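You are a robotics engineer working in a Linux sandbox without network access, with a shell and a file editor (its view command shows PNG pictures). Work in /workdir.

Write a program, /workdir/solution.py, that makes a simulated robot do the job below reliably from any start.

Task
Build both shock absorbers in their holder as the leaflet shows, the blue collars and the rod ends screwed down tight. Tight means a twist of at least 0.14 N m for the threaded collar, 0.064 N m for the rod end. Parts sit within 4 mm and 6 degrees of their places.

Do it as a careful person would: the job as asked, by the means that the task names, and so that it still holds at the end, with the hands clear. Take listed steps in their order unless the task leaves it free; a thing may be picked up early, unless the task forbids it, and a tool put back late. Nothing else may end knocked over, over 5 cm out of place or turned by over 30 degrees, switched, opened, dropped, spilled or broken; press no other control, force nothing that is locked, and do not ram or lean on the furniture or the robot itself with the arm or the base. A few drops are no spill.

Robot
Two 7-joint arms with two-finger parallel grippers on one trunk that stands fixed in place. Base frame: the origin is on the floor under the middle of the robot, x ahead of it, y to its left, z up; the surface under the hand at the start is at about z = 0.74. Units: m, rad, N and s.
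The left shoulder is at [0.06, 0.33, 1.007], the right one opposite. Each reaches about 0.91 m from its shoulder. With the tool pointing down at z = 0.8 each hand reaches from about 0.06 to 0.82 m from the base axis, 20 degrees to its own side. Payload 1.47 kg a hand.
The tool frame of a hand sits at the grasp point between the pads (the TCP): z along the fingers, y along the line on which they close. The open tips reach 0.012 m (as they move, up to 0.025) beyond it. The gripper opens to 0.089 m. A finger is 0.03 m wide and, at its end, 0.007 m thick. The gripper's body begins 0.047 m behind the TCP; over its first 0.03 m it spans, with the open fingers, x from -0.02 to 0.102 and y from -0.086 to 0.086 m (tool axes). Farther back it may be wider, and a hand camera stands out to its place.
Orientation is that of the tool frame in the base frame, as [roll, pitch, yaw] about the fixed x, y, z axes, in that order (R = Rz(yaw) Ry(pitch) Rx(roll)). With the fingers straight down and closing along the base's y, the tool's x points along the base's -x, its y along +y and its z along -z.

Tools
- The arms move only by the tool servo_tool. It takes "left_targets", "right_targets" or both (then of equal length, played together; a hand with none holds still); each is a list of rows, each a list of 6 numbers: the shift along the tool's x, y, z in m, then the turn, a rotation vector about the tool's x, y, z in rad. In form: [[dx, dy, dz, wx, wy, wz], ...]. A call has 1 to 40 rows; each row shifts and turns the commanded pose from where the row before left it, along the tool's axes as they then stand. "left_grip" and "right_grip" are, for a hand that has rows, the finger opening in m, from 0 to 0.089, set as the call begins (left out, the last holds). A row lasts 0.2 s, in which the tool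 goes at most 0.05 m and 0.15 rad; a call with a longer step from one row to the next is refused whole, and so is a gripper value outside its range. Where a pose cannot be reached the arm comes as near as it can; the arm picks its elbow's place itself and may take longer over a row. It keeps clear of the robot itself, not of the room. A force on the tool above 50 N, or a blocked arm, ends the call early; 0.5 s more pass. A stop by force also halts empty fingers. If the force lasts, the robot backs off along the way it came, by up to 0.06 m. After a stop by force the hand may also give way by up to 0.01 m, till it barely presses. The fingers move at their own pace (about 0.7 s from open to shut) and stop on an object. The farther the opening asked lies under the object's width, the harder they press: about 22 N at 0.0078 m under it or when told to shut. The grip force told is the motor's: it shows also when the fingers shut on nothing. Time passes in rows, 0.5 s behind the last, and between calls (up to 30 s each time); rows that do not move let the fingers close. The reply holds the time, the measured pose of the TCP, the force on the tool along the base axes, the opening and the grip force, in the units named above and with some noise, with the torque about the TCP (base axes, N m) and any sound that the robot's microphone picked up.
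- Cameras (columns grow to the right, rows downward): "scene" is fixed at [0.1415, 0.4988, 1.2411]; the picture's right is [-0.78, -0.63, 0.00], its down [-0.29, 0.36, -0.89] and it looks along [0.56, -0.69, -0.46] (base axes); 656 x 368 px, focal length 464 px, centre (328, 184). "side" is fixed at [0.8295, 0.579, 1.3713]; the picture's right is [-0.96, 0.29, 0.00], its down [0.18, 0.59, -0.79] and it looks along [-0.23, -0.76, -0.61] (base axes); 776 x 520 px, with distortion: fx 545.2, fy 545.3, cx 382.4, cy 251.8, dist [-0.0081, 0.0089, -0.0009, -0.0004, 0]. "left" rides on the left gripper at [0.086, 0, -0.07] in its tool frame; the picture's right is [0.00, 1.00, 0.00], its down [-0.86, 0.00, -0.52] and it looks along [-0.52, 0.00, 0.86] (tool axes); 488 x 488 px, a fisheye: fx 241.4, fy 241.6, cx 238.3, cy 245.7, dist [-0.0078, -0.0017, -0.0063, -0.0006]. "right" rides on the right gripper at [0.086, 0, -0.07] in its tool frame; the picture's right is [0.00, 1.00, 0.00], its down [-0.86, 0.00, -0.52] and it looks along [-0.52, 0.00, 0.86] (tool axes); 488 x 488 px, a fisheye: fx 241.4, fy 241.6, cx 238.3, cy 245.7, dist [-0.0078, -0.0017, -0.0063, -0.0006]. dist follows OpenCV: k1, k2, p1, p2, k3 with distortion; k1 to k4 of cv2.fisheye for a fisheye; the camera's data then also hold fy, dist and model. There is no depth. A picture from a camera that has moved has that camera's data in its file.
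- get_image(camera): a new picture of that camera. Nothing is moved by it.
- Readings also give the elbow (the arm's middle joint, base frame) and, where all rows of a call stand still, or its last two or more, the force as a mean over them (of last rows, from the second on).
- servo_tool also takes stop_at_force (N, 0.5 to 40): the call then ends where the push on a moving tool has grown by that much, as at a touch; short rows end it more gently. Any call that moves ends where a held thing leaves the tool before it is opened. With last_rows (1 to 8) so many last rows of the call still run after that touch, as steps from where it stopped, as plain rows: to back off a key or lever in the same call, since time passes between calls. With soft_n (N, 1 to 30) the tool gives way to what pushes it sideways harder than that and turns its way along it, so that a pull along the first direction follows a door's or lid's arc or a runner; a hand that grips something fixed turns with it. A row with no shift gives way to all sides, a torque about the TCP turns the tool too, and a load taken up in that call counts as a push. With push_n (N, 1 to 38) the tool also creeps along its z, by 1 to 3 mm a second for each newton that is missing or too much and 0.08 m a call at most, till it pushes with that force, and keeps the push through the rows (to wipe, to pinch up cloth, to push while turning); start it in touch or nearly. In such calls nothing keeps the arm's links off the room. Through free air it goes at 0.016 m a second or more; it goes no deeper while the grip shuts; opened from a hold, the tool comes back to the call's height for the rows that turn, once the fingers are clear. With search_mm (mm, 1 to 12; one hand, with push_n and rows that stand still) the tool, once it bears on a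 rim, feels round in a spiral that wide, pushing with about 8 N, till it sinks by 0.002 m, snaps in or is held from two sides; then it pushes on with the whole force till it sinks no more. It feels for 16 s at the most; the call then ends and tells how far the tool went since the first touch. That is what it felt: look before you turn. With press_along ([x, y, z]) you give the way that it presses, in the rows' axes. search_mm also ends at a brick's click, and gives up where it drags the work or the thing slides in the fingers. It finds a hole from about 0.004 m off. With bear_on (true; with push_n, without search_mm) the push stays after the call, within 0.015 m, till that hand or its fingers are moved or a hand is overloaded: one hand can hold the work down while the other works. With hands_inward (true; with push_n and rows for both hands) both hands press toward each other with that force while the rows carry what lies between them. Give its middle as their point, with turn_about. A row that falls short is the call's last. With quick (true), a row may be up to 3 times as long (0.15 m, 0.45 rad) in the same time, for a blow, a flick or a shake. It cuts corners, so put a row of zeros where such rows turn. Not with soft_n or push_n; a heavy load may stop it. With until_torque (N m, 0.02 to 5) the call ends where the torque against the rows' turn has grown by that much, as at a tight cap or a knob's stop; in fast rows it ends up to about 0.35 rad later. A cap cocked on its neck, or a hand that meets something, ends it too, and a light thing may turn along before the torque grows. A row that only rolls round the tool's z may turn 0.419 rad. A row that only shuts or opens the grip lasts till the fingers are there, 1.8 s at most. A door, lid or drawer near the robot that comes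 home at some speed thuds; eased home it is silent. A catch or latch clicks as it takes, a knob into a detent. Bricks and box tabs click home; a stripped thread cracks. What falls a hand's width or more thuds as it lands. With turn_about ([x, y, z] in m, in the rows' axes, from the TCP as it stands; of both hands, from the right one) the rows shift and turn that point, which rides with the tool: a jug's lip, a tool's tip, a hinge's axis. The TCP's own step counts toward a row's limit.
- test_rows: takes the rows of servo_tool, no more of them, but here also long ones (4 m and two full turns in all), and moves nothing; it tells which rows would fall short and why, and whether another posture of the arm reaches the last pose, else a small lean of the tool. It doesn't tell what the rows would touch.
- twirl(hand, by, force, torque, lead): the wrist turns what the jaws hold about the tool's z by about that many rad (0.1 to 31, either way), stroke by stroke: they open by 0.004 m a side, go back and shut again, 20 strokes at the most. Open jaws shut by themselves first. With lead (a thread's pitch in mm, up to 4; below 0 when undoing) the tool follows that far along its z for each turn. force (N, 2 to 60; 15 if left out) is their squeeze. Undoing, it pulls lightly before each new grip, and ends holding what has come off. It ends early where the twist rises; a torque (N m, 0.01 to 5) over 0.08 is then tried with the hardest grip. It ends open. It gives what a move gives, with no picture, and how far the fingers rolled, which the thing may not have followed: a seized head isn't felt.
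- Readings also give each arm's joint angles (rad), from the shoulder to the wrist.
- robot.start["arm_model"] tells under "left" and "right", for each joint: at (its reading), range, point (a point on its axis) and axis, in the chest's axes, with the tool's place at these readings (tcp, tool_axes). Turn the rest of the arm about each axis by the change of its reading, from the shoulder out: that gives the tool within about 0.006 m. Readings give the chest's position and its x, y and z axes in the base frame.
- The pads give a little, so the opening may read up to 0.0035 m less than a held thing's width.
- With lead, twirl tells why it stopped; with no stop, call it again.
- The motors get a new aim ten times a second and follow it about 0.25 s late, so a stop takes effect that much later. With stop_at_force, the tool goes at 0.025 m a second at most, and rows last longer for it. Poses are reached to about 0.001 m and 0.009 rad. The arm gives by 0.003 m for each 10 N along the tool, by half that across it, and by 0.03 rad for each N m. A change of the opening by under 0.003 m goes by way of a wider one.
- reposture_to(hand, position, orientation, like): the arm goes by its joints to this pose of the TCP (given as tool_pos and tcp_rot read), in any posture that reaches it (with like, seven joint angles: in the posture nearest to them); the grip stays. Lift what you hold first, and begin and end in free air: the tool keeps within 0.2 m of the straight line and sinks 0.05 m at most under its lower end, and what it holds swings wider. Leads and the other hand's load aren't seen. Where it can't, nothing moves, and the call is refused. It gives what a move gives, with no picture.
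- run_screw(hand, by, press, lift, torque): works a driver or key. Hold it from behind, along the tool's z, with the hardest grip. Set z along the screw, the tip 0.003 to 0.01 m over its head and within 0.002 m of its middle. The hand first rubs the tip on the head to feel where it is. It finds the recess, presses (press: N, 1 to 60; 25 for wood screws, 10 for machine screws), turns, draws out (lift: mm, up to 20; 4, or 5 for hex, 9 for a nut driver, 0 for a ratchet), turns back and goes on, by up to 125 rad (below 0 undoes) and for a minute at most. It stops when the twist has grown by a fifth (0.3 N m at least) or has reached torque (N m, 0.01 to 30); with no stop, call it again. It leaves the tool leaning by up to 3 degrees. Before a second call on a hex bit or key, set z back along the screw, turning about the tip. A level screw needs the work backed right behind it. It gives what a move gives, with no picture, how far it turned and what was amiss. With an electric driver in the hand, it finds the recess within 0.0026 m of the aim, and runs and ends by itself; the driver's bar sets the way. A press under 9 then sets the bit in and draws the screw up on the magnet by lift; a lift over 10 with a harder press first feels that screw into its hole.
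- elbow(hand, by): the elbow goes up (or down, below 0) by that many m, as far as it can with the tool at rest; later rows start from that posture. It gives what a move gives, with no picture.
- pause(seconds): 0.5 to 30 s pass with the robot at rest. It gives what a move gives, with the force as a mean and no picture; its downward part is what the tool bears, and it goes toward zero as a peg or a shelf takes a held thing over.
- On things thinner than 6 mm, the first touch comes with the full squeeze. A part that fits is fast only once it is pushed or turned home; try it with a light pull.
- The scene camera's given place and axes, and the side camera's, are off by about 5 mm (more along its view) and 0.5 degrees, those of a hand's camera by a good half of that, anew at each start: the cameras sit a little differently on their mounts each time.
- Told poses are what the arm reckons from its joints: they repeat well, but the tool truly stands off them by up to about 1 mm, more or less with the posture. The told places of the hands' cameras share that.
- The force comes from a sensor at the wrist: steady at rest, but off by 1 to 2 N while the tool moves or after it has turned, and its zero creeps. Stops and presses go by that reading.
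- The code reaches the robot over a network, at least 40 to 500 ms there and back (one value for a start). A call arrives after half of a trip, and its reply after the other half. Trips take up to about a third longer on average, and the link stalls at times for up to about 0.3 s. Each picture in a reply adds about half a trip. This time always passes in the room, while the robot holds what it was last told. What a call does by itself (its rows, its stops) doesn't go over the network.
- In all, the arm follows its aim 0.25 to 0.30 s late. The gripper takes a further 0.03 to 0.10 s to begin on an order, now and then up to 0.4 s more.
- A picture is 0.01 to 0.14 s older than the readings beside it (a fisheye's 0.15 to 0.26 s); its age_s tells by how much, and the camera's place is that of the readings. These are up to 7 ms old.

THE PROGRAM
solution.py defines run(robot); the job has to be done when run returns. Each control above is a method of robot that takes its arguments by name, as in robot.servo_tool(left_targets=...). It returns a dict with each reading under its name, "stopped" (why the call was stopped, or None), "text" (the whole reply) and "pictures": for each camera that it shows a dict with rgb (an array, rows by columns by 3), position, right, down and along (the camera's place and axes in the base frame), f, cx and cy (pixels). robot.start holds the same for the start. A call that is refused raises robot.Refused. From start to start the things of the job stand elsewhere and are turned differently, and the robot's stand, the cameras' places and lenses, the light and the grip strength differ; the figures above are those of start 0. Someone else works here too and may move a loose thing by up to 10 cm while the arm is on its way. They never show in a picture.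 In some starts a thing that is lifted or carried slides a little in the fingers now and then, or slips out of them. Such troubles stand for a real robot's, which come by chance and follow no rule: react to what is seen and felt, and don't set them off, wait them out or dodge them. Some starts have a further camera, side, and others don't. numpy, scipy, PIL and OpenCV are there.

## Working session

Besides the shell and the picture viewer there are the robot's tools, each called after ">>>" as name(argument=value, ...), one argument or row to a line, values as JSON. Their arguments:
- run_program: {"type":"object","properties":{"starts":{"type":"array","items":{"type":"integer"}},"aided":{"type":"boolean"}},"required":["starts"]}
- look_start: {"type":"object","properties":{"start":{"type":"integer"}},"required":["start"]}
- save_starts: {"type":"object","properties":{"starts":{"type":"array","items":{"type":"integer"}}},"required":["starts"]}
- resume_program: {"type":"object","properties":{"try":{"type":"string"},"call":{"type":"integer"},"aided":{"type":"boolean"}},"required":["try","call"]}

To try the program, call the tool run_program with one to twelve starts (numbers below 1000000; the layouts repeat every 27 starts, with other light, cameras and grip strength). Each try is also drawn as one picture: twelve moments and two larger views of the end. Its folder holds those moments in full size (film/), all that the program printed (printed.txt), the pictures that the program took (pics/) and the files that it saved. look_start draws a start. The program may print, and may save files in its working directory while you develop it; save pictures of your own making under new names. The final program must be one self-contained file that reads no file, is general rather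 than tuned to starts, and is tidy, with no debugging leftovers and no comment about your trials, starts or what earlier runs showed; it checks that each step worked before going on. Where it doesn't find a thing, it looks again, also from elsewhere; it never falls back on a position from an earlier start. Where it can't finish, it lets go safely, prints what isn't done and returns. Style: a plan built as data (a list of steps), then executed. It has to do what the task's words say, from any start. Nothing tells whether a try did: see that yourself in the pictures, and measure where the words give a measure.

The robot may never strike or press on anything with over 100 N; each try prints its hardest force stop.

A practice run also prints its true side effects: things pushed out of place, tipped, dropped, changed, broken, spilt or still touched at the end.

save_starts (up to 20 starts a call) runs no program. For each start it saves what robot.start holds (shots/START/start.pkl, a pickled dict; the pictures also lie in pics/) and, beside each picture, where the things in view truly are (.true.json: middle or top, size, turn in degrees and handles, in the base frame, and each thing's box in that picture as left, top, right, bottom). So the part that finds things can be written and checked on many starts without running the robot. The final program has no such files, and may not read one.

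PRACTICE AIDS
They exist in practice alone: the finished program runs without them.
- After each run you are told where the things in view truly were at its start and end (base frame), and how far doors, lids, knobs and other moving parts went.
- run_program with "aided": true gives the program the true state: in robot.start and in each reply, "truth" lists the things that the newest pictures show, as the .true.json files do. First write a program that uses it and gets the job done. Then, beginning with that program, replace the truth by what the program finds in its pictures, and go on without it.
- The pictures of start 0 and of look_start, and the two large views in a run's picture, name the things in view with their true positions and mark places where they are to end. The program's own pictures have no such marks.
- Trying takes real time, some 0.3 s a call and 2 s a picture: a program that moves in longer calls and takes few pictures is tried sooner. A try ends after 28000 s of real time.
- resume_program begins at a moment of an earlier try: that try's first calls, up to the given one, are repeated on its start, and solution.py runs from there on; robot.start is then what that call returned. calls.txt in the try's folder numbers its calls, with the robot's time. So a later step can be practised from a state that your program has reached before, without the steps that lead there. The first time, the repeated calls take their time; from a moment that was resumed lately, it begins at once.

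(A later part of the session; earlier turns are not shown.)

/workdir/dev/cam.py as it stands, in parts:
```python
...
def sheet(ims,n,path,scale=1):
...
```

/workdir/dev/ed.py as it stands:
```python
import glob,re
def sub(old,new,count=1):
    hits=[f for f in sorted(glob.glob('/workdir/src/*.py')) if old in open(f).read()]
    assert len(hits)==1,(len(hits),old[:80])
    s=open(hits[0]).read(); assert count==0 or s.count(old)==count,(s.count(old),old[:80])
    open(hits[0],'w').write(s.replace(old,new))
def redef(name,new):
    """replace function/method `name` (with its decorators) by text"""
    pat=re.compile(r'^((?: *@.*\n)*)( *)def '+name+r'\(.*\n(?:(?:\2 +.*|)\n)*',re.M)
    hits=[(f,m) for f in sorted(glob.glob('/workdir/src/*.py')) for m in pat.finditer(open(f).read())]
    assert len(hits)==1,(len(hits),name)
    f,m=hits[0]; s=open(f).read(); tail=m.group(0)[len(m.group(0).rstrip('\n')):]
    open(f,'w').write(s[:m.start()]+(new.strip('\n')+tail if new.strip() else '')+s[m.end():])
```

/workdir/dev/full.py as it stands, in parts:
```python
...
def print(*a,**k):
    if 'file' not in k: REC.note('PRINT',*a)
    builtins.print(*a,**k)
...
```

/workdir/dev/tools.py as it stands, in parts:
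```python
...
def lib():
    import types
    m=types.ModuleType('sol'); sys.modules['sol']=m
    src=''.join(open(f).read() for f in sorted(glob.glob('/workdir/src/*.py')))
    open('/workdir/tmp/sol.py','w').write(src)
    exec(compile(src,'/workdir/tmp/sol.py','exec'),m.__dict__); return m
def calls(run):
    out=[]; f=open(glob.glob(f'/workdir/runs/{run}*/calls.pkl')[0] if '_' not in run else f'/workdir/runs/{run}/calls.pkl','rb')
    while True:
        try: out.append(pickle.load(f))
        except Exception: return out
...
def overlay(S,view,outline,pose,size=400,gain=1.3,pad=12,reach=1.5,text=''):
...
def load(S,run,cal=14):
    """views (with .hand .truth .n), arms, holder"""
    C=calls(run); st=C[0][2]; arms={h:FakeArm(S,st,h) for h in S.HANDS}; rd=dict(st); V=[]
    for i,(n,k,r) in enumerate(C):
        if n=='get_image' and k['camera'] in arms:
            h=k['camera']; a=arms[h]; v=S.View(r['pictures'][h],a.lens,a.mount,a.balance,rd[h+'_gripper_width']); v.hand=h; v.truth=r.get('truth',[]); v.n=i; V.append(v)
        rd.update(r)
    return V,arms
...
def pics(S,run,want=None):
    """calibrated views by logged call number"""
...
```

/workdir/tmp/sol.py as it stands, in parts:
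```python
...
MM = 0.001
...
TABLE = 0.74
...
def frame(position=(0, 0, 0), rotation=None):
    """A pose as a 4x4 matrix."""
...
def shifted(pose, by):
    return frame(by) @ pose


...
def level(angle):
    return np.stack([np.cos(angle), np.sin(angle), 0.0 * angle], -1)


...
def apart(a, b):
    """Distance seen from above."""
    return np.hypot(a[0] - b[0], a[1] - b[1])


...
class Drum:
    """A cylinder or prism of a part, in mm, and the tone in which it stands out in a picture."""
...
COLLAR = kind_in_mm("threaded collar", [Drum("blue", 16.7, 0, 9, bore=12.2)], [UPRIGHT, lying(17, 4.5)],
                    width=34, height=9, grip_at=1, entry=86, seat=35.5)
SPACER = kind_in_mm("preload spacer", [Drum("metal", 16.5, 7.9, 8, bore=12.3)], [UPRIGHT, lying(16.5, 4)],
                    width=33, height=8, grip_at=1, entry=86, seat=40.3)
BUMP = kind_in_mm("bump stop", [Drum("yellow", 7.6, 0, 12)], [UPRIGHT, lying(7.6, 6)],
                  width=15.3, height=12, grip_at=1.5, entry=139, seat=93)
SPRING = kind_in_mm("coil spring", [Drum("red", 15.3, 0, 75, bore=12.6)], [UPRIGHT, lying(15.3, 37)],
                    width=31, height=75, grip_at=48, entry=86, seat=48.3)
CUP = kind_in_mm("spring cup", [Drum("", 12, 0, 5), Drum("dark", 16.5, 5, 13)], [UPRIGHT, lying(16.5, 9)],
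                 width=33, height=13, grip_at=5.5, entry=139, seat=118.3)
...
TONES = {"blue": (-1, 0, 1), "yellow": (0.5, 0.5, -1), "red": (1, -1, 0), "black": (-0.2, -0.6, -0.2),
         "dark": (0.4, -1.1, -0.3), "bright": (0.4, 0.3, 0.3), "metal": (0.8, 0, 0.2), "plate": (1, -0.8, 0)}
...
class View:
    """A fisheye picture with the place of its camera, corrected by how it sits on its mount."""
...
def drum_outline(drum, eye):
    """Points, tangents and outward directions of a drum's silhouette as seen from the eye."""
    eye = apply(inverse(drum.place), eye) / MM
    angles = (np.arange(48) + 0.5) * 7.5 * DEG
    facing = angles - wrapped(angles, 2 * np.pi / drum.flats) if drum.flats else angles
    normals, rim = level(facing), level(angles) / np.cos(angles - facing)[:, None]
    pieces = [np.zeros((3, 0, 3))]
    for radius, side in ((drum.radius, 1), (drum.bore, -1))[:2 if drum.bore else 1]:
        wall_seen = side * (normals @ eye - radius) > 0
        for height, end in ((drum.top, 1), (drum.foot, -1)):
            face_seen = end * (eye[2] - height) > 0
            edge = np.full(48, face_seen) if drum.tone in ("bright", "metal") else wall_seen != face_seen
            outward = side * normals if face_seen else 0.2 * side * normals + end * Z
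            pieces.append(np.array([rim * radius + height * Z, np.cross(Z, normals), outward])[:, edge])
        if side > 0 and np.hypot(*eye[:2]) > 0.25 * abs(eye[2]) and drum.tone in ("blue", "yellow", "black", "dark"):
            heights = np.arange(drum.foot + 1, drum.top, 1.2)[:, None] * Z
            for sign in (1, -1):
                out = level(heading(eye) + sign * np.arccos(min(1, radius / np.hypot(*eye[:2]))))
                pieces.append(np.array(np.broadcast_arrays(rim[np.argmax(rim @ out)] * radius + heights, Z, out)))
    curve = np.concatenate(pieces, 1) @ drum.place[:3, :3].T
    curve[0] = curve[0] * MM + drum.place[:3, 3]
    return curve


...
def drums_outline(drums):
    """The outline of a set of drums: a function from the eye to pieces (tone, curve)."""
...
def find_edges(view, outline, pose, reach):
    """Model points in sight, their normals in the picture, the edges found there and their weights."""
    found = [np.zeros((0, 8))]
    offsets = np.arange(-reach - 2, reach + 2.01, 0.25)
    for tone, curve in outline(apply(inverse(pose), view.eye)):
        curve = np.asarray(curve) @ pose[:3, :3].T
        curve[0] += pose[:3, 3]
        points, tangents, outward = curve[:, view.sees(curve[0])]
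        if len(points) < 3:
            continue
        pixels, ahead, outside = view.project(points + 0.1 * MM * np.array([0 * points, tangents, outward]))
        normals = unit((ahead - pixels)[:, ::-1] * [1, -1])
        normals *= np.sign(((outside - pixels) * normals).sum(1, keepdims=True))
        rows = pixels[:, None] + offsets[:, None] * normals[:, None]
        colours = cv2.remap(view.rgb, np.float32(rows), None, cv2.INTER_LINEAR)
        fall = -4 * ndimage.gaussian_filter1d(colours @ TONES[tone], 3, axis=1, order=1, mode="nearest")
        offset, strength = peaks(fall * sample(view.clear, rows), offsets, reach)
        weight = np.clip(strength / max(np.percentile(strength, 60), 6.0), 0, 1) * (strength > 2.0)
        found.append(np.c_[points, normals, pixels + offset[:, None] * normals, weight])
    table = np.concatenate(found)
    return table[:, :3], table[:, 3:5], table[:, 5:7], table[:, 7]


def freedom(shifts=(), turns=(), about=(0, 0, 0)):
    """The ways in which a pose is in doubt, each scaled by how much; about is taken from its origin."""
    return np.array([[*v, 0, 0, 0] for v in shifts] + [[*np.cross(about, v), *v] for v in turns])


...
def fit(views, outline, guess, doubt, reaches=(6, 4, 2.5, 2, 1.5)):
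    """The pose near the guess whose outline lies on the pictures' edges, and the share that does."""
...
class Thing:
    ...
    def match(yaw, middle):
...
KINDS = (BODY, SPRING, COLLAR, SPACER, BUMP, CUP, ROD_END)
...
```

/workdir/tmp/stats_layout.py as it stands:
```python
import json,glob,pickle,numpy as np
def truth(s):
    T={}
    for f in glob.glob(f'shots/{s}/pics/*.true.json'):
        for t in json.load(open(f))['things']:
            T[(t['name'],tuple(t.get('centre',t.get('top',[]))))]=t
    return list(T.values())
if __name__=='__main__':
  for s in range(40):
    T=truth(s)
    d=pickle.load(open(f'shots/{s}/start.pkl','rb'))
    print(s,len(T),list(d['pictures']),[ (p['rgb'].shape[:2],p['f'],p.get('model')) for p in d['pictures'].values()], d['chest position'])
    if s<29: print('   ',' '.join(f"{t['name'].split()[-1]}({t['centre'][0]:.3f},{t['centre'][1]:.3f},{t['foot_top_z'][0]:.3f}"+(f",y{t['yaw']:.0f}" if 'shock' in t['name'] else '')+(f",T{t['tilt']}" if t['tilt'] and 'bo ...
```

```bash
cd /workdir && cat dev/tools.py dev/mock.py mockall tmp/pics.py; ls runs; ls shots | head -50; df -h /workdir | tail -1
```

```text
import sys,pickle,glob,importlib.util
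sys.path.insert(0,'/workdir/dev')
from cam import sheet
import numpy as np,cv2
def lib():
    import types
    m=types.ModuleType('sol'); sys.modules['sol']=m
    src=''.join(open(f).read() for f in sorted(glob.glob('/workdir/src/*.py')))
    open('/workdir/tmp/sol.py','w').write(src)
    exec(compile(src,'/workdir/tmp/sol.py','exec'),m.__dict__); return m
def calls(run):
    out=[]; f=open(glob.glob(f'/workdir/runs/{run}*/calls.pkl')[0] if '_' not in run else f'/workdir/runs/{run}/calls.pkl','rb')
    while True:
        try: out.append(pickle.load(f))
        except Exception: return out
def fmt(pose): return str((pose[:3,3]*1000).round(1).tolist())+' z'+str(pose[:3,2].round(3).tolist())+f' yaw{np.degrees(np.arctan2(pose[1,0],pose[0,0])):.1f}'
def overlay(S,view,outline,pose,size=400,gain=1.3,pad=12,reach=1.5,text=''):
    pts,n,e,w=S.find_edges(view,outline,pose,reach); uv=view.project(pts)
    if len(uv)==0: uv=view.project(pose[None,:3,3]); e=uv; w=[0]; pad=40
    c=(uv.min(0)+uv.max(0))/2; k=size/((uv.max(0)-uv.min(0)).max()+2*pad)
    M=np.array([[k,0,size/2-k*c[0]],[0,k,size/2-k*c[1]]])
    im=cv2.warpAffine(np.uint8(255*np.clip(view.rgb/255,0,1)**(1/gain)),M,(size,size),flags=cv2.INTER_CUBIC)
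    for a,b,ww in zip(uv,e,w):
        cv2.circle(im,np.int32((M@[*a,1]).round()),1,(0,255,0) if ww>0.25 and np.linalg.norm(a-b)<1 else (255,0,255),-1)
    cv2.putText(im,text,(2,12),0,0.45,(255,255,0))
    return im
class FakeArm:
    def __init__(s,S,st,h):
        s.hand=h; s.mount=np.zeros(6); s.balance=150/np.percentile(st["pictures"][h]["rgb"],85,axis=(0,1))
        s.lens=S.inverse(S.frame(st[h+'_tool_pos'],S.Rotation.from_euler('xyz',st[h+'_tcp_rot']).as_matrix()))@S.camera_pose(st['pictures'][h])
def load(S,run,cal=14):
    """views (with .hand .truth .n), arms, holder"""
    C=calls(run); st=C[0][2]; arms={h:FakeArm(S,st,h) for h in S.HANDS}; rd=dict(st); V=[]
    for i,(n,k,r) in enumerate(C):
        if n=='get_image' and k['camera'] in arms:
            h=k['camera']; a=arms[h]; v=S.View(r['pictures'][h],a.lens,a.mount,a.balance,rd[h+'_gripper_width']); v.hand=h; v.truth=r.get('truth',[]); v.n=i; V.append(v)
        rd.update(r)
    return V,arms
def survey(S,run,n=15):
    V,arms=load(S,run); W=V[:n]; h=S.calibrate({a:[v for v in W if v.hand==k] for k,a in arms.items()},S.find_holder(V[0]))
    for v in V[n:]: v.remount(arms[v.hand].mount); v.rebalance(arms[v.hand].balance)
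    return V,arms,h
def numbers(run): return [0]+[int(l.split()[0]) for l in open(f'/workdir/runs/{run}/calls.log') if l[0].isdigit() and 'REFUSED' not in l]
def calib(S,run):
    """(arms dict with mount/balance/lens, bench) from the first state after the survey"""
    import re
    fs=sorted(glob.glob(f'/workdir/runs/{run}/state*.pkl'),key=lambda f:int(re.findall(r'\d+',f)[-1])); return state(S,fs[min(1,len(fs)-1)])
def state(S,f):
    ids={**{k.name:k for k in S.KINDS},**{f'{k.name}{i}':l for k in S.KINDS for i,l in enumerate(k.lies)}}
    class U(pickle.Unpickler):
        def persistent_load(s,k): return None if k=='link' else getattr(S,k[6:]) if k.startswith('class:') else ids[k]
    return U(open(f,'rb')).load()[1]
def pics(S,run,want=None):
    """calibrated views by logged call number"""
    C=calls(run); N=numbers(run); arms={a.hand:a for a in calib(S,run)['arms']}; rd={}; V={}
    for n,(name,k,r) in zip(N,C):
        if name=='get_image' and (want is None or n in want):
            h=k['camera']; a=arms[h]; v=V[n]=S.View(r['pictures'][h],a.lens,a.mount,a.balance,rd[h+'_gripper_width']); v.hand=h; v.truth=r.get('truth',[]); v.n=n; v.w=rd[h+'_gripper_width']; v.args=(r['pictures'][h],a.lens,a.mount,a.balance,v.w)
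        rd.update(r)
    return V
"""kinematic mock: checks planning on saved layouts. ./py dev/mock.py 0 1 2"""
from tools import *
import sys,time; sys.path.insert(0,'tmp')
from stats_layout import truth
S=lib(); globals().update({k:v for k,v in vars(S).items() if not k.startswith('__')})
class Rob:
    class Refused(Exception): pass
    def __init__(s,n):
        s.start=pickle.load(open(f'shots/{n}/start.pkl','rb')); s.c={h:Chain(s.start,h) for h in HANDS}; s.q={h:np.array(s.start[h+'_joint angles']) for h in HANDS}
        s.aim={h:s.c[h].forward(s.q[h])[0] for h in HANDS}; s.w={h:0.089 for h in HANDS}; s.t=0; s.rep=0; s.tw=0; s.wall=(1,''); s.start.update(s.rd())
    def rd(s,st=None):
        r={'stopped':st}
        for h in HANDS:
            p=s.c[h].forward(s.q[h])[0]; r.update({h+'_tool_pos':p[:3,3],h+'_tcp_rot':Rotation.from_matrix(p[:3,:3]).as_euler('xyz'),h+'_joint angles':s.q[h],h+'_gripper_width':s.w[h],h+'_wrist_force':[0,0,0],h+'_wrist_torque':[0,0,0.3*s.tw]})
        return r
    def servo_tool(s,**k):
        h='left' if 'left_targets' in k else 'right'; s.t+=0.9; a=B.arms[h=='right']
        s.tw=k.get(h+'_grip')==0 and len(k[h+'_targets'])>2
        if h+'_grip' in k: s.w[h]=max(k[h+'_grip'],s.kind.width)
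        for r in k[h+'_targets']:
            z=s.aim[h][2,3]; s.aim[h]=s.aim[h]@frame(r[:3],turn(r[3:])); q=s.c[h].follow(s.q[h],s.aim[h],20); s.t+=0.2
            if q is not None: s.q[h]=q; s.gap(h,q)
            if 'stop_at_force' in k and a.held:
                p=(s.aim[h]@a.held.pose)[:3,3]
                if any(apart(p,sh.foot)<0.005 for sh in B.bench.shocks.values()) and (p[2]<TABLE+a.held.kind.seat or s.aim[h][2,3]>z): return s.rd('touch')
        return s.rd('torque' if 'until_torque' in k else None)
    def gap(s,h,q):
        p,pts,ax=s.c[h].forward(q); s.wall=min(s.wall,(round((pts[3]-0.086*ax[3])[1]-0.043-H[n][1]+0.44,3),cur))
    def reposture_to(s,hand,position,orientation,like):
        [s.gap(hand,q) for q in np.linspace(s.q[hand],like,10)]
        s.t+=1.14*np.abs(s.q[hand]-like).max()-3.1; s.q[hand]=np.array(like); s.aim[hand]=s.c[hand].forward(s.q[hand])[0]; s.t+=4; s.rep+=1+100*bool(B.arms[hand=='right'].held); return s.rd()
    def twirl(s,**k): return s.rd('torque asked for')
class V: pass
def look(a): v=V(); v.tool=a.pose; return v
Arm.look=look; S.fit=lambda v,o,g,*a,**k:(g,1.0); Worker.sight=lambda *a:True
H=pickle.load(open('tmp/holders.pkl','rb'))
def survey(s):
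    for a in s.arms: a.swing(a.parking)
    s.bench=b=Bench(frame([*H[n],TABLE]))
    for a in s.arms[::-1]:
        for p in s.stations(a): s.visit(a,p)
    for k in KINDS:
        for t in truth(n):
            if t['name']==k.name:
                yaw=(t['yaw']+90)*DEG; c=np.array([*t['centre'][:2],TABLE])-(0.048*level(yaw) if k is BODY else 0)
                b.things.append(Thing(k,frame(b.ground(c),turn(yaw*Z))@k.lies[0],k.lies[0]))
    m=((abs(b.x-0.11)<0.015)&(abs(abs(b.y)-0.262)<0.015))|((abs(b.x-0.07)<0.06)&(abs(b.y-0.378)<0.008))|((abs(b.x+0.05)<0.017)&(abs(b.y-0.41)<0.017))
    b.note_clutter({'a':m*1.0}); s.stock_known=True; b.leaflet=0.164 if n not in (0,5) else 0.147
Worker.survey=survey
om=Worker.move_into_the_open
def mv(s,t): log.append(t.kind.name.split()[-1][:3]+('' if cur=='make room' else '*')); return om(s,t)
Worker.move_into_the_open=mv
osp=Builder.stroke_poses
def sp(s,sh): r=osp(s,sh); log.append(f'{r[0].hand[0]}{r[1]/DEG:.0f}..{r[2]/DEG:.0f}'); return r
Builder.stroke_poses=sp
for n in map(int,sys.argv[1:]):
    r=Rob(n); B=Builder(r); log=[]; t0=time.time(); ok=True
    for st in make_plan():
        cur=st.title; r.kind=next((k for k in KINDS if k.name.split()[-1] in cur and not(k is SPRING and 'cup' in cur)),BODY)
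        op=Worker.pick
        def pk(s,t,*a): r.kind=t.kind; return op(s,t,*a)
        Builder.pick=pk; st.attempts=2
        if not carry_out(B,st): ok=False; break
    if not ok:
        for t in B.bench.loose(r.kind):
            for a in B.arms:
                o=[]
                for g in (working_grasps if r.kind is BODY else carrying_grasps)(r.kind):
                    q=a.chain.posture(t.pose@g); hi=a.chain.posture(at_least(t.pose@g,0.2))
                    if q is not None: o.append((*[round(B.bench.room(a,q,jaw_opening(r.kind),p)/MM) for p in (B.bench.posts([t]),B.bench.posts(B.bench.things),B.bench.posts()[:0])],int(hi is not None)))
                print('  ',t.middle.round(3),a.hand,round(heading(t.pose[:3,2])/DEG),sorted(o)[::-1][:4])
    print(n,ok,f't{r.t:.0f} cpu{time.time()-t0:.0f} wall{r.wall[0]} {r.wall[1][:16]}',*log)
#!/bin/bash
cd /workdir; ./py dev/mock.py $(seq 0 13) > tmp/m1.txt 2>&1 & ./py dev/mock.py $(seq 14 26) > tmp/m2.txt 2>&1; wait; cat tmp/m1.txt tmp/m2.txt | uniq | cut -c1-200
# pics.py cols half run:n[:layer] ...
from tools import *
S=lib(); ims=[]; c=int(sys.argv[2])
for a in sys.argv[3:]:
    run,n,*l=a.split(':'); run=run.replace('_','_start'); v=pics(S,run,[int(n)])[int(n)]
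    for im in [v.raw]+[np.dstack([v.layers[...,int(k)]]*3)*255 for k in l]:
        i=np.uint8(im)
        if c: i=cv2.resize(i[max(0,245-c):245+c,240-c:240+c],(280,280),interpolation=cv2.INTER_CUBIC)
        cv2.putText(i,a,(2,14),0,0.5,(255,255,0)); ims.append(i)
sheet(ims,int(sys.argv[1]),'tmp/a.png')
003_start1
004_start0
005_start0
006_start0
006_start1
007_start0
008_start0
009_start0
010_start0
011_start0
012_start0
013_start0
014_start0
015_start0
016_start0
017_start0
018_start0
019_start0
020_start0
021_start0
022_start0
023_start0
024_start11
024_start13
024_start15
024_start16
024_start18
024_start2
024_start20
024_start23
024_start24
024_start4
024_start5
024_start6
025_start0
025_start1
025_start3
025_start5
026_start10
026_start12
026_start17
026_start19
026_start21
026_start22
026_start7
026_start9
0
1
10
11
12
13
14
15
16
17
18
19
2
20
21
22
23
24
25
26
27
28
29
3
30
31
32
33
34
35
36
37
38
39
4
5
6
7
8
9
/dev/vda        252G  3.1G   79G   4% /
```

View /workdir/start0/pics/000_scene.png

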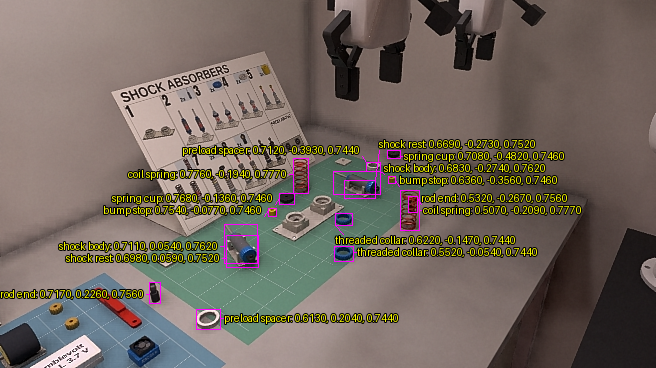

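```bash
cd /workdir && for r in 025_start1 025_start3 025_start5 026_start7 026_start9 026_start10 026_start12 026_start17 026_start21; do echo == $r; grep -B1 -E '^# identify (coil|spring cup)' runs/$r/calls.log | grep -v '^--' | paste - - | sed 's/get_image camera=//; s/# identify //' | tr '\t\n' ' ;' | cut -c1-600; echo; done
```

```text
== 025_start1

== 025_start3
47 right spring cup 0.63;

== 025_start5
61 left coil spring 0.56;

== 026_start7
38 left coil spring 0.67;51 right spring cup 0.65;597 left coil spring 0.62;619 left coil spring 0.41;622 left coil spring 0.00;coil spring 0.00 # identify coil spring 0.00;624 left coil spring 0.35;coil spring 0.29 # identify coil spring 0.40;626 left coil spring 0.33;coil spring 0.20 # identify coil spring 0.50;629 left coil spring 0.44;636 left coil spring 0.57;coil spring 0.58 # identify coil spring 0.00;640 right coil spring 0.55;643 right coil spring 0.50;649 right coil spring 0.51;652 right coil spring 0.58;658 right coil spring 0.57;661 right coil spring 0.52;667 right coil spring 0.50

== 026_start9
40 right coil spring 0.62;393 left coil spring 0.61;409 left coil spring 0.68;425 left spring cup 0.42;428 left spring cup 0.67;spring cup 0.33 # identify spring cup 0.47;431 left spring cup 0.35;434 left spring cup 0.66;spring cup 0.00 # identify spring cup 0.29;437 left spring cup 0.35;440 left spring cup 0.65;spring cup 0.00 # identify spring cup 0.00;443 left spring cup 0.28;446 left spring cup 0.66;spring cup 0.00 # identify spring cup 0.00;449 left spring cup 0.34;452 left spring cup 0.66;spring cup 0.00 # identify spring cup 0.00;455 left spring cup 0.42;

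== 026_start10
39 right coil spring 0.64;374 left coil spring 0.61;394 right coil spring 0.25;397 right coil spring 0.35;399 right coil spring 0.50;402 right coil spring 0.21;405 right coil spring 0.31;407 right coil spring 0.47;409 right coil spring 0.38;coil spring 0.53 # identify coil spring 0.38;412 right coil spring 0.24;415 right coil spring 0.22;417 right coil spring 0.42;419 right coil spring 0.58;coil spring 0.39 # identify coil spring 0.39;422 right coil spring 0.26;425 right coil spring 0.28;427 right coil spring 0.47;429 right coil spring 0.56;coil spring 0.39 # identify coil spring 0.39;432 righ

== 026_start12
38 left coil spring 0.49;537 left coil spring 0.57;552 left coil spring 0.36;555 left coil spring 0.39;557 left coil spring 0.38;coil spring 0.33 # identify coil spring 0.38;559 left coil spring 0.34;coil spring 0.15 # identify coil spring 0.13;561 left coil spring 0.72;coil spring 0.45 # identify coil spring 0.46;564 left coil spring 0.43;573 left coil spring 0.67;coil spring 0.30 # identify coil spring 0.67;577 right coil spring 0.50;580 right coil spring 0.47;586 right coil spring 0.46;592 right coil spring 0.50;598 right coil spring 0.48;

== 026_start17
369 left coil spring 0.62;389 left coil spring 0.64;407 right spring cup 0.54;412 left spring cup 0.80;

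== 026_start21
39 right coil spring 0.62;417 left coil spring 0.68;433 left coil spring 0.56;452 left spring cup 0.38;455 left spring cup 0.75;spring cup 0.00 # identify spring cup 0.30;458 left spring cup 0.37;461 left spring cup 0.75;spring cup 0.00 # identify spring cup 0.31;464 left spring cup 0.38;467 left spring cup 0.74;spring cup 0.00 # identify spring cup 0.25;470 left spring cup 0.34;473 left spring cup 0.76;spring cup 0.00 # identify spring cup 0.31;476 left spring cup 0.35;479 left spring cup 0.76;spring cup 0.00 # identify spring cup 0.00;482 left spring cup 0.36;
```

```bash
cd /workdir && cat py && ./py tmp/pics.py 4 70 026_7:619 026_10:394 026_10:397 026_12:552 026_9:425 026_9:428 026_21:452 026_17:407 026_17:412 026_7:51 026_9:393 026_21:455
```

```text
#!/bin/bash
cd /workdir; OMP_NUM_THREADS=1 OPENBLAS_NUM_THREADS=1 PYTHONPATH=/workdir/dev:$PYTHONPATH exec python3 "$@"
```

View /workdir/tmp/a.png

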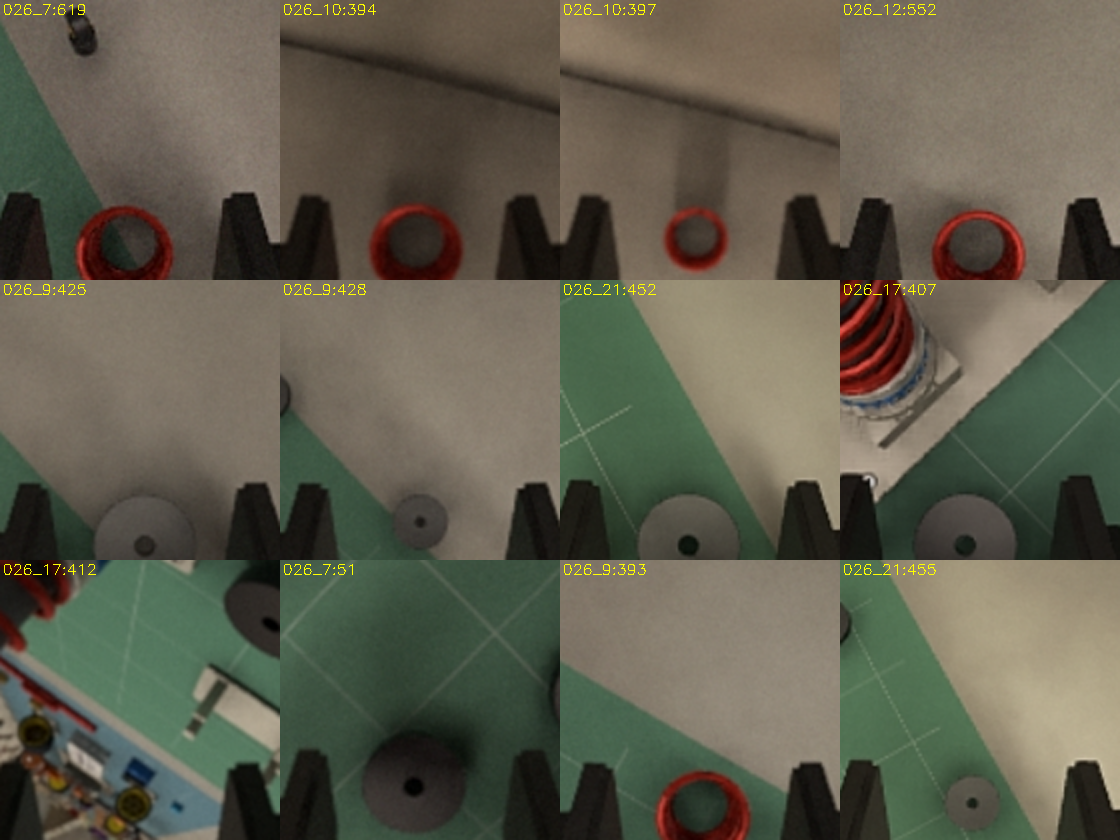

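```bash
cd /workdir && cat > tmp/collect.py <<'EOF'
# gather (kind, what, view args, true centre) for sights and holds
from tools import *
import re,os
S=lib(); out=[]
for run in sorted(os.listdir('runs')):
    if run[:3] not in sys.argv[1:]: continue
    last=None; want={}
    for l in open(f'runs/{run}/calls.log'):
        if 'get_image' in l: last=int(l.split()[0]); fresh=True
        m=re.match(r'# (identify|hold) ([a-z ]+?) [\[0-9]',l)
        if m and last not in want: want[last]=m.groups()
        m=re.match(r'# PRINT .*: the ([a-z ]+) sits badly',l)
        if m: want[last]=('hold',m.group(1))
    try: V=pics(S,run,list(want))
    except Exception as e: print(run,e); continue
    for n,(what,name) in want.items():
        v=V[n]; T=[t for t in v.truth if t['name']==name]
        if not T: continue
        t=min(T,key=lambda t:S.apart(t['centre'],v.tool[:3,3]))
        if S.apart(t['centre'],v.tool[:3,3])<0.08: out.append((run,n,what,name,v.args,t))
pickle.dump(out,open('tmp/close.pkl','wb')); print(len(out))
EOF
./py tmp/collect.py 025 026
cat > tmp/e.py <<'EOF'
from ed import *
sub('''        fall = -4 * ndimage.gaussian_filter1d(colours @ TONES[tone], 3, axis=1, order=1, mode="nearest")
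''','''        fall = -4 * ndimage.gaussian_filter1d(colours, 3, axis=1, order=1, mode="nearest")
        fall = 0.6 * np.linalg.norm(fall, axis=2) if tone == "glossy" else fall @ TONES[tone]
''')
sub('''if drum.tone in ("bright", "metal") else''','''if drum.top - drum.foot <= 1 else''')
EOF
./py tmp/e.py
cat > tmp/faces.py <<'EOF'
from tools import *
S=lib(); globals().update({k:v for k,v in vars(S).items() if not k.startswith('__')})
D=pickle.load(open('tmp/close.pkl','rb')); rng=np.random.default_rng(0)
opts={'threaded collar':[COLLAR.drums],'preload spacer':[SPACER.drums,[Drum('glossy',16.5,7.9,8,bore=12.3)],[Drum('glossy',16.5,0,8,bore=12.3)]],'bump stop':[BUMP.drums],'coil spring':[SPRING.drums],'spring cup':[[Drum('glossy',16.5,12.9,13,bore=3.3)]]}
for name,os_ in opts.items():
  kind=next(k for k in KINDS if k.name==name)
  for what in ('identify','hold'):
    L=[(r,n,View(*a),t) for r,n,w,nm,a,t in D if w==what and nm==name and t['tilt']<10]
    for i,dr in enumerate(os_):
        R=[]
        for r,n,v,t in L:
            p=frame(np.array(t['centre'])-kind.height/2*Z)
            if what=='identify': p[2,3]=TABLE
            d=freedom([4*MM*X,4*MM*Y,0.5*MM*Z])
            q,s=fit([v],drums_outline(dr),shifted(p,3*MM*level(rng.uniform(0,7))),d,(9,6,4,2.5,2,1.5))
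            q2,s2=fit([v],drums_outline(dr),shifted(p,rng.uniform(12,30)*MM*level(rng.uniform(0,7))),d,(9,6,4,2.5,2,1.5))
            R.append((s,apart(q[:3,3],p[:3,3])/MM,s2*(apart(q2[:3,3],p[:3,3])>3*MM)))
        if R: R=np.array(R); print(name,what,i,len(R),'share',np.percentile(R[:,0],[0,10,50]).round(2),'err',np.percentile(R[:,1],[50,90,100]).round(1),'false',R[:,2].max().round(2),[(L[j][0][4:],L[j][1]) for j in np.argsort(R[:,0])[:2]])
EOF
./py tmp/faces.py
```

```text
246
threaded collar identify 0 20 share [0.   0.74 0.78] err [0.8 2.  3. ] false 0.24 [('start22', 242), ('start22', 239)]
threaded collar hold 0 15 share [0.54 0.61 0.66] err [0.7 1.7 1.9] false 0.22 [('start5', 141), ('start7', 325)]
preload spacer identify 0 15 share [0.75 0.79 0.9 ] err [0.8 1.9 2.1] false 0.3 [('start19', 51), ('start7', 542)]
preload spacer identify 1 15 share [0.76 0.8  0.9 ] err [0.7 1.9 2.2] false 0.54 [('start19', 51), ('start7', 542)]
preload spacer identify 2 15 share [0.48 0.53 0.68] err [0.8 1.7 2.4] false 0.47 [('start7', 542), ('start10', 302)]
preload spacer hold 0 13 share [0.31 0.41 0.51] err [1.2 3.1 5.5] false 0.33 [('start21', 332), ('start21', 350)]
preload spacer hold 1 13 share [0.52 0.54 0.63] err [1.4 1.8 3.5] false 0.64 [('start10', 330), ('start12', 463)]
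preload spacer hold 2 13 share [0.38 0.46 0.61] err [1.4 2.6 4.9] false 0.6 [('start9', 308), ('start21', 332)]
bump stop identify 0 14 share [0.6  0.65 0.82] err [1.3 1.9 2.5] false 0.3 [('start7', 576), ('start10', 341)]
bump stop hold 0 12 share [0.54 0.55 0.65] err [0.7 1.6 1.7] false 0.28 [('start7', 586), ('start17', 360)]
coil spring identify 0 37 share [0.   0.59 0.8 ] err [0.6 1.5 3. ] false 0.25 [('start7', 626), ('start21', 39)]
coil spring hold 0 9 share [0.53 0.54 0.64] err [0.7 1.4 1.6] false 0.26 [('start10', 383), ('start17', 376)]
spring cup identify 0 27 share [0.69 0.72 0.85] err [0.9 1.6 1.9] false 0.44 [('start7', 51), ('start21', 461)]
```

```bash
cd /workdir && cat > tmp/f2.py <<'EOF'
from tools import *
S=lib(); globals().update({k:v for k,v in vars(S).items() if not k.startswith('__')})
D=pickle.load(open('tmp/close.pkl','rb')); ims=[]
L=[(r,n,View(*a),t) for r,n,w,nm,a,t in D if w=='hold' and nm=='preload spacer']
dr=[Drum('glossy',16.5,7.9,8,bore=12.3)]
for r,n,v,t in L[:12]:
    p=frame(np.array(t['centre'])-SPACER.height/2*Z)
    q,s=fit([v],drums_outline(dr),p,freedom([4*MM*X,4*MM*Y,0.5*MM*Z]),(9,6,4,2.5,2,1.5))
    ims.append(overlay(S,v,drums_outline(dr),q,260,text=f'{r[9:]}:{n} {s:.2f} {((q-p)[:3,3]/MM).round(1)}'))
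sheet(ims,4,'tmp/a.png')
EOF
./py tmp/f2.py
```

```text
(no output)
```

View /workdir/tmp/a.png

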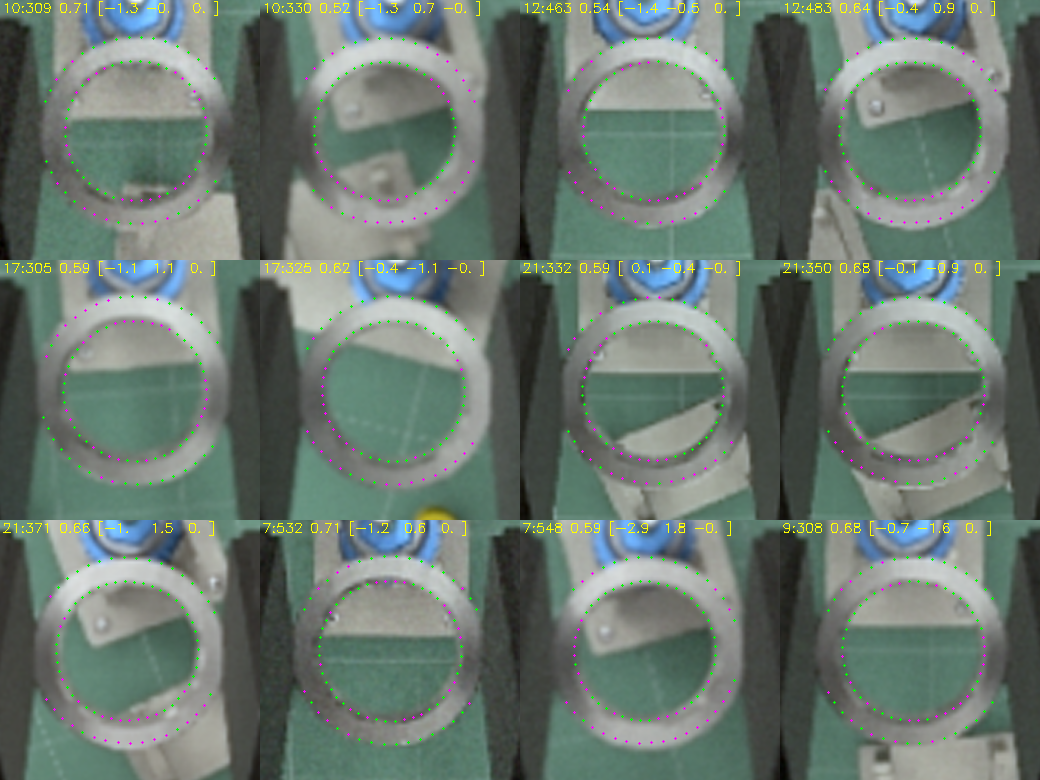

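```bash
cd /workdir && cat > tmp/f3.py <<'EOF'
from tools import *
S=lib(); globals().update({k:v for k,v in vars(S).items() if not k.startswith('__')})
D=pickle.load(open('tmp/close.pkl','rb')); 
def test(kind,mk,outs,bores):
  L={what:[(View(*a),t) for r,n,w,nm,a,t in D if w==what and nm==kind.name and t['tilt']<10][:13] for what in ('identify','hold')}
  res=[]
  for ro,rb in product(outs,bores):
    o=[]
    for what,l in L.items():
        R=[]
        for v,t in l:
            p=frame(np.array(t['centre'])-kind.height/2*Z)
            if what=='identify': p[2,3]=TABLE
            q,s=fit([v],drums_outline(mk(ro,rb)),p,freedom([3*MM*X,3*MM*Y,0.3*MM*Z]),(5,2.5,1.5))
            R.append((s,apart(q[:3,3],p[:3,3])/MM))
        if R: o+=np.median(R,0).round(2).tolist()
    res.append((round(sum(o[::2]),2),ro,rb,o))
  print(kind.name,mk(1,1)[0].tone,sorted(res)[::-1][:3])
test(SPACER,lambda a,b:[Drum('glossy',a,7.9,8,bore=b)],[16.2,16.5,16.8],[12.3,12.6,12.9,13.2])
test(SPACER,lambda a,b:[Drum('metal',a,7.9,8,bore=b)],[16.2,16.5,16.8],[12.3,12.6,12.9,13.2])
test(COLLAR,lambda a,b:[Drum('blue',a,0,9,bore=b)],[16.4,16.7,17],[12.2,12.5,12.8,13.1])
test(BUMP,lambda a,b:[Drum('yellow',a,0,12)],[7.2,7.4,7.6,7.8,8],[0])
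test(SPRING,lambda a,b:[Drum('red',a,0,75,bore=b)],[15,15.3,15.6,15.9],[12.3,12.6,12.9,13.3])
test(CUP,lambda a,b:[Drum('glossy',a,12.9,13,bore=b)],[16.2,16.5,16.8],[3,3.3,3.6])
EOF
./py tmp/f3.py
```

```text
preload spacer glossy [(1.72, 16.8, 12.6, [1.0, 0.88, 0.72, 1.19]), (1.63, 16.8, 12.3, [1.0, 0.83, 0.63, 1.35]), (1.6, 16.5, 12.6, [0.95, 0.78, 0.65, 1.24])]
preload spacer metal [(1.57, 16.8, 12.6, [1.0, 0.88, 0.57, 0.86]), (1.5, 16.8, 12.3, [1.0, 0.83, 0.5, 1.17]), (1.47, 16.8, 12.9, [0.85, 0.86, 0.62, 0.98])]
threaded collar blue [(1.77, 16.7, 12.8, [1.0, 1.06, 0.77, 0.76]), (1.64, 17, 13.1, [0.9, 1.2, 0.74, 1.2]), (1.58, 17, 12.8, [0.9, 1.14, 0.68, 0.97])]
bump stop yellow [(2.0, 8, 0, [1.0, 1.2, 1.0, 0.67]), (1.84, 7.8, 0, [1.0, 1.17, 0.84, 0.65]), (1.57, 7.6, 0, [0.9, 1.33, 0.67, 0.65])]
coil spring red [(1.83, 15.3, 13.3, [0.95, 0.54, 0.88, 0.56]), (1.74, 15.6, 13.3, [0.96, 0.49, 0.78, 0.66]), (1.71, 15.9, 13.3, [0.96, 0.48, 0.75, 0.76])]
spring cup glossy [(0.93, 16.8, 3.3, [0.93, 0.56]), (0.92, 16.8, 3.6, [0.92, 0.51]), (0.88, 16.5, 3.6, [0.88, 0.58])]
```

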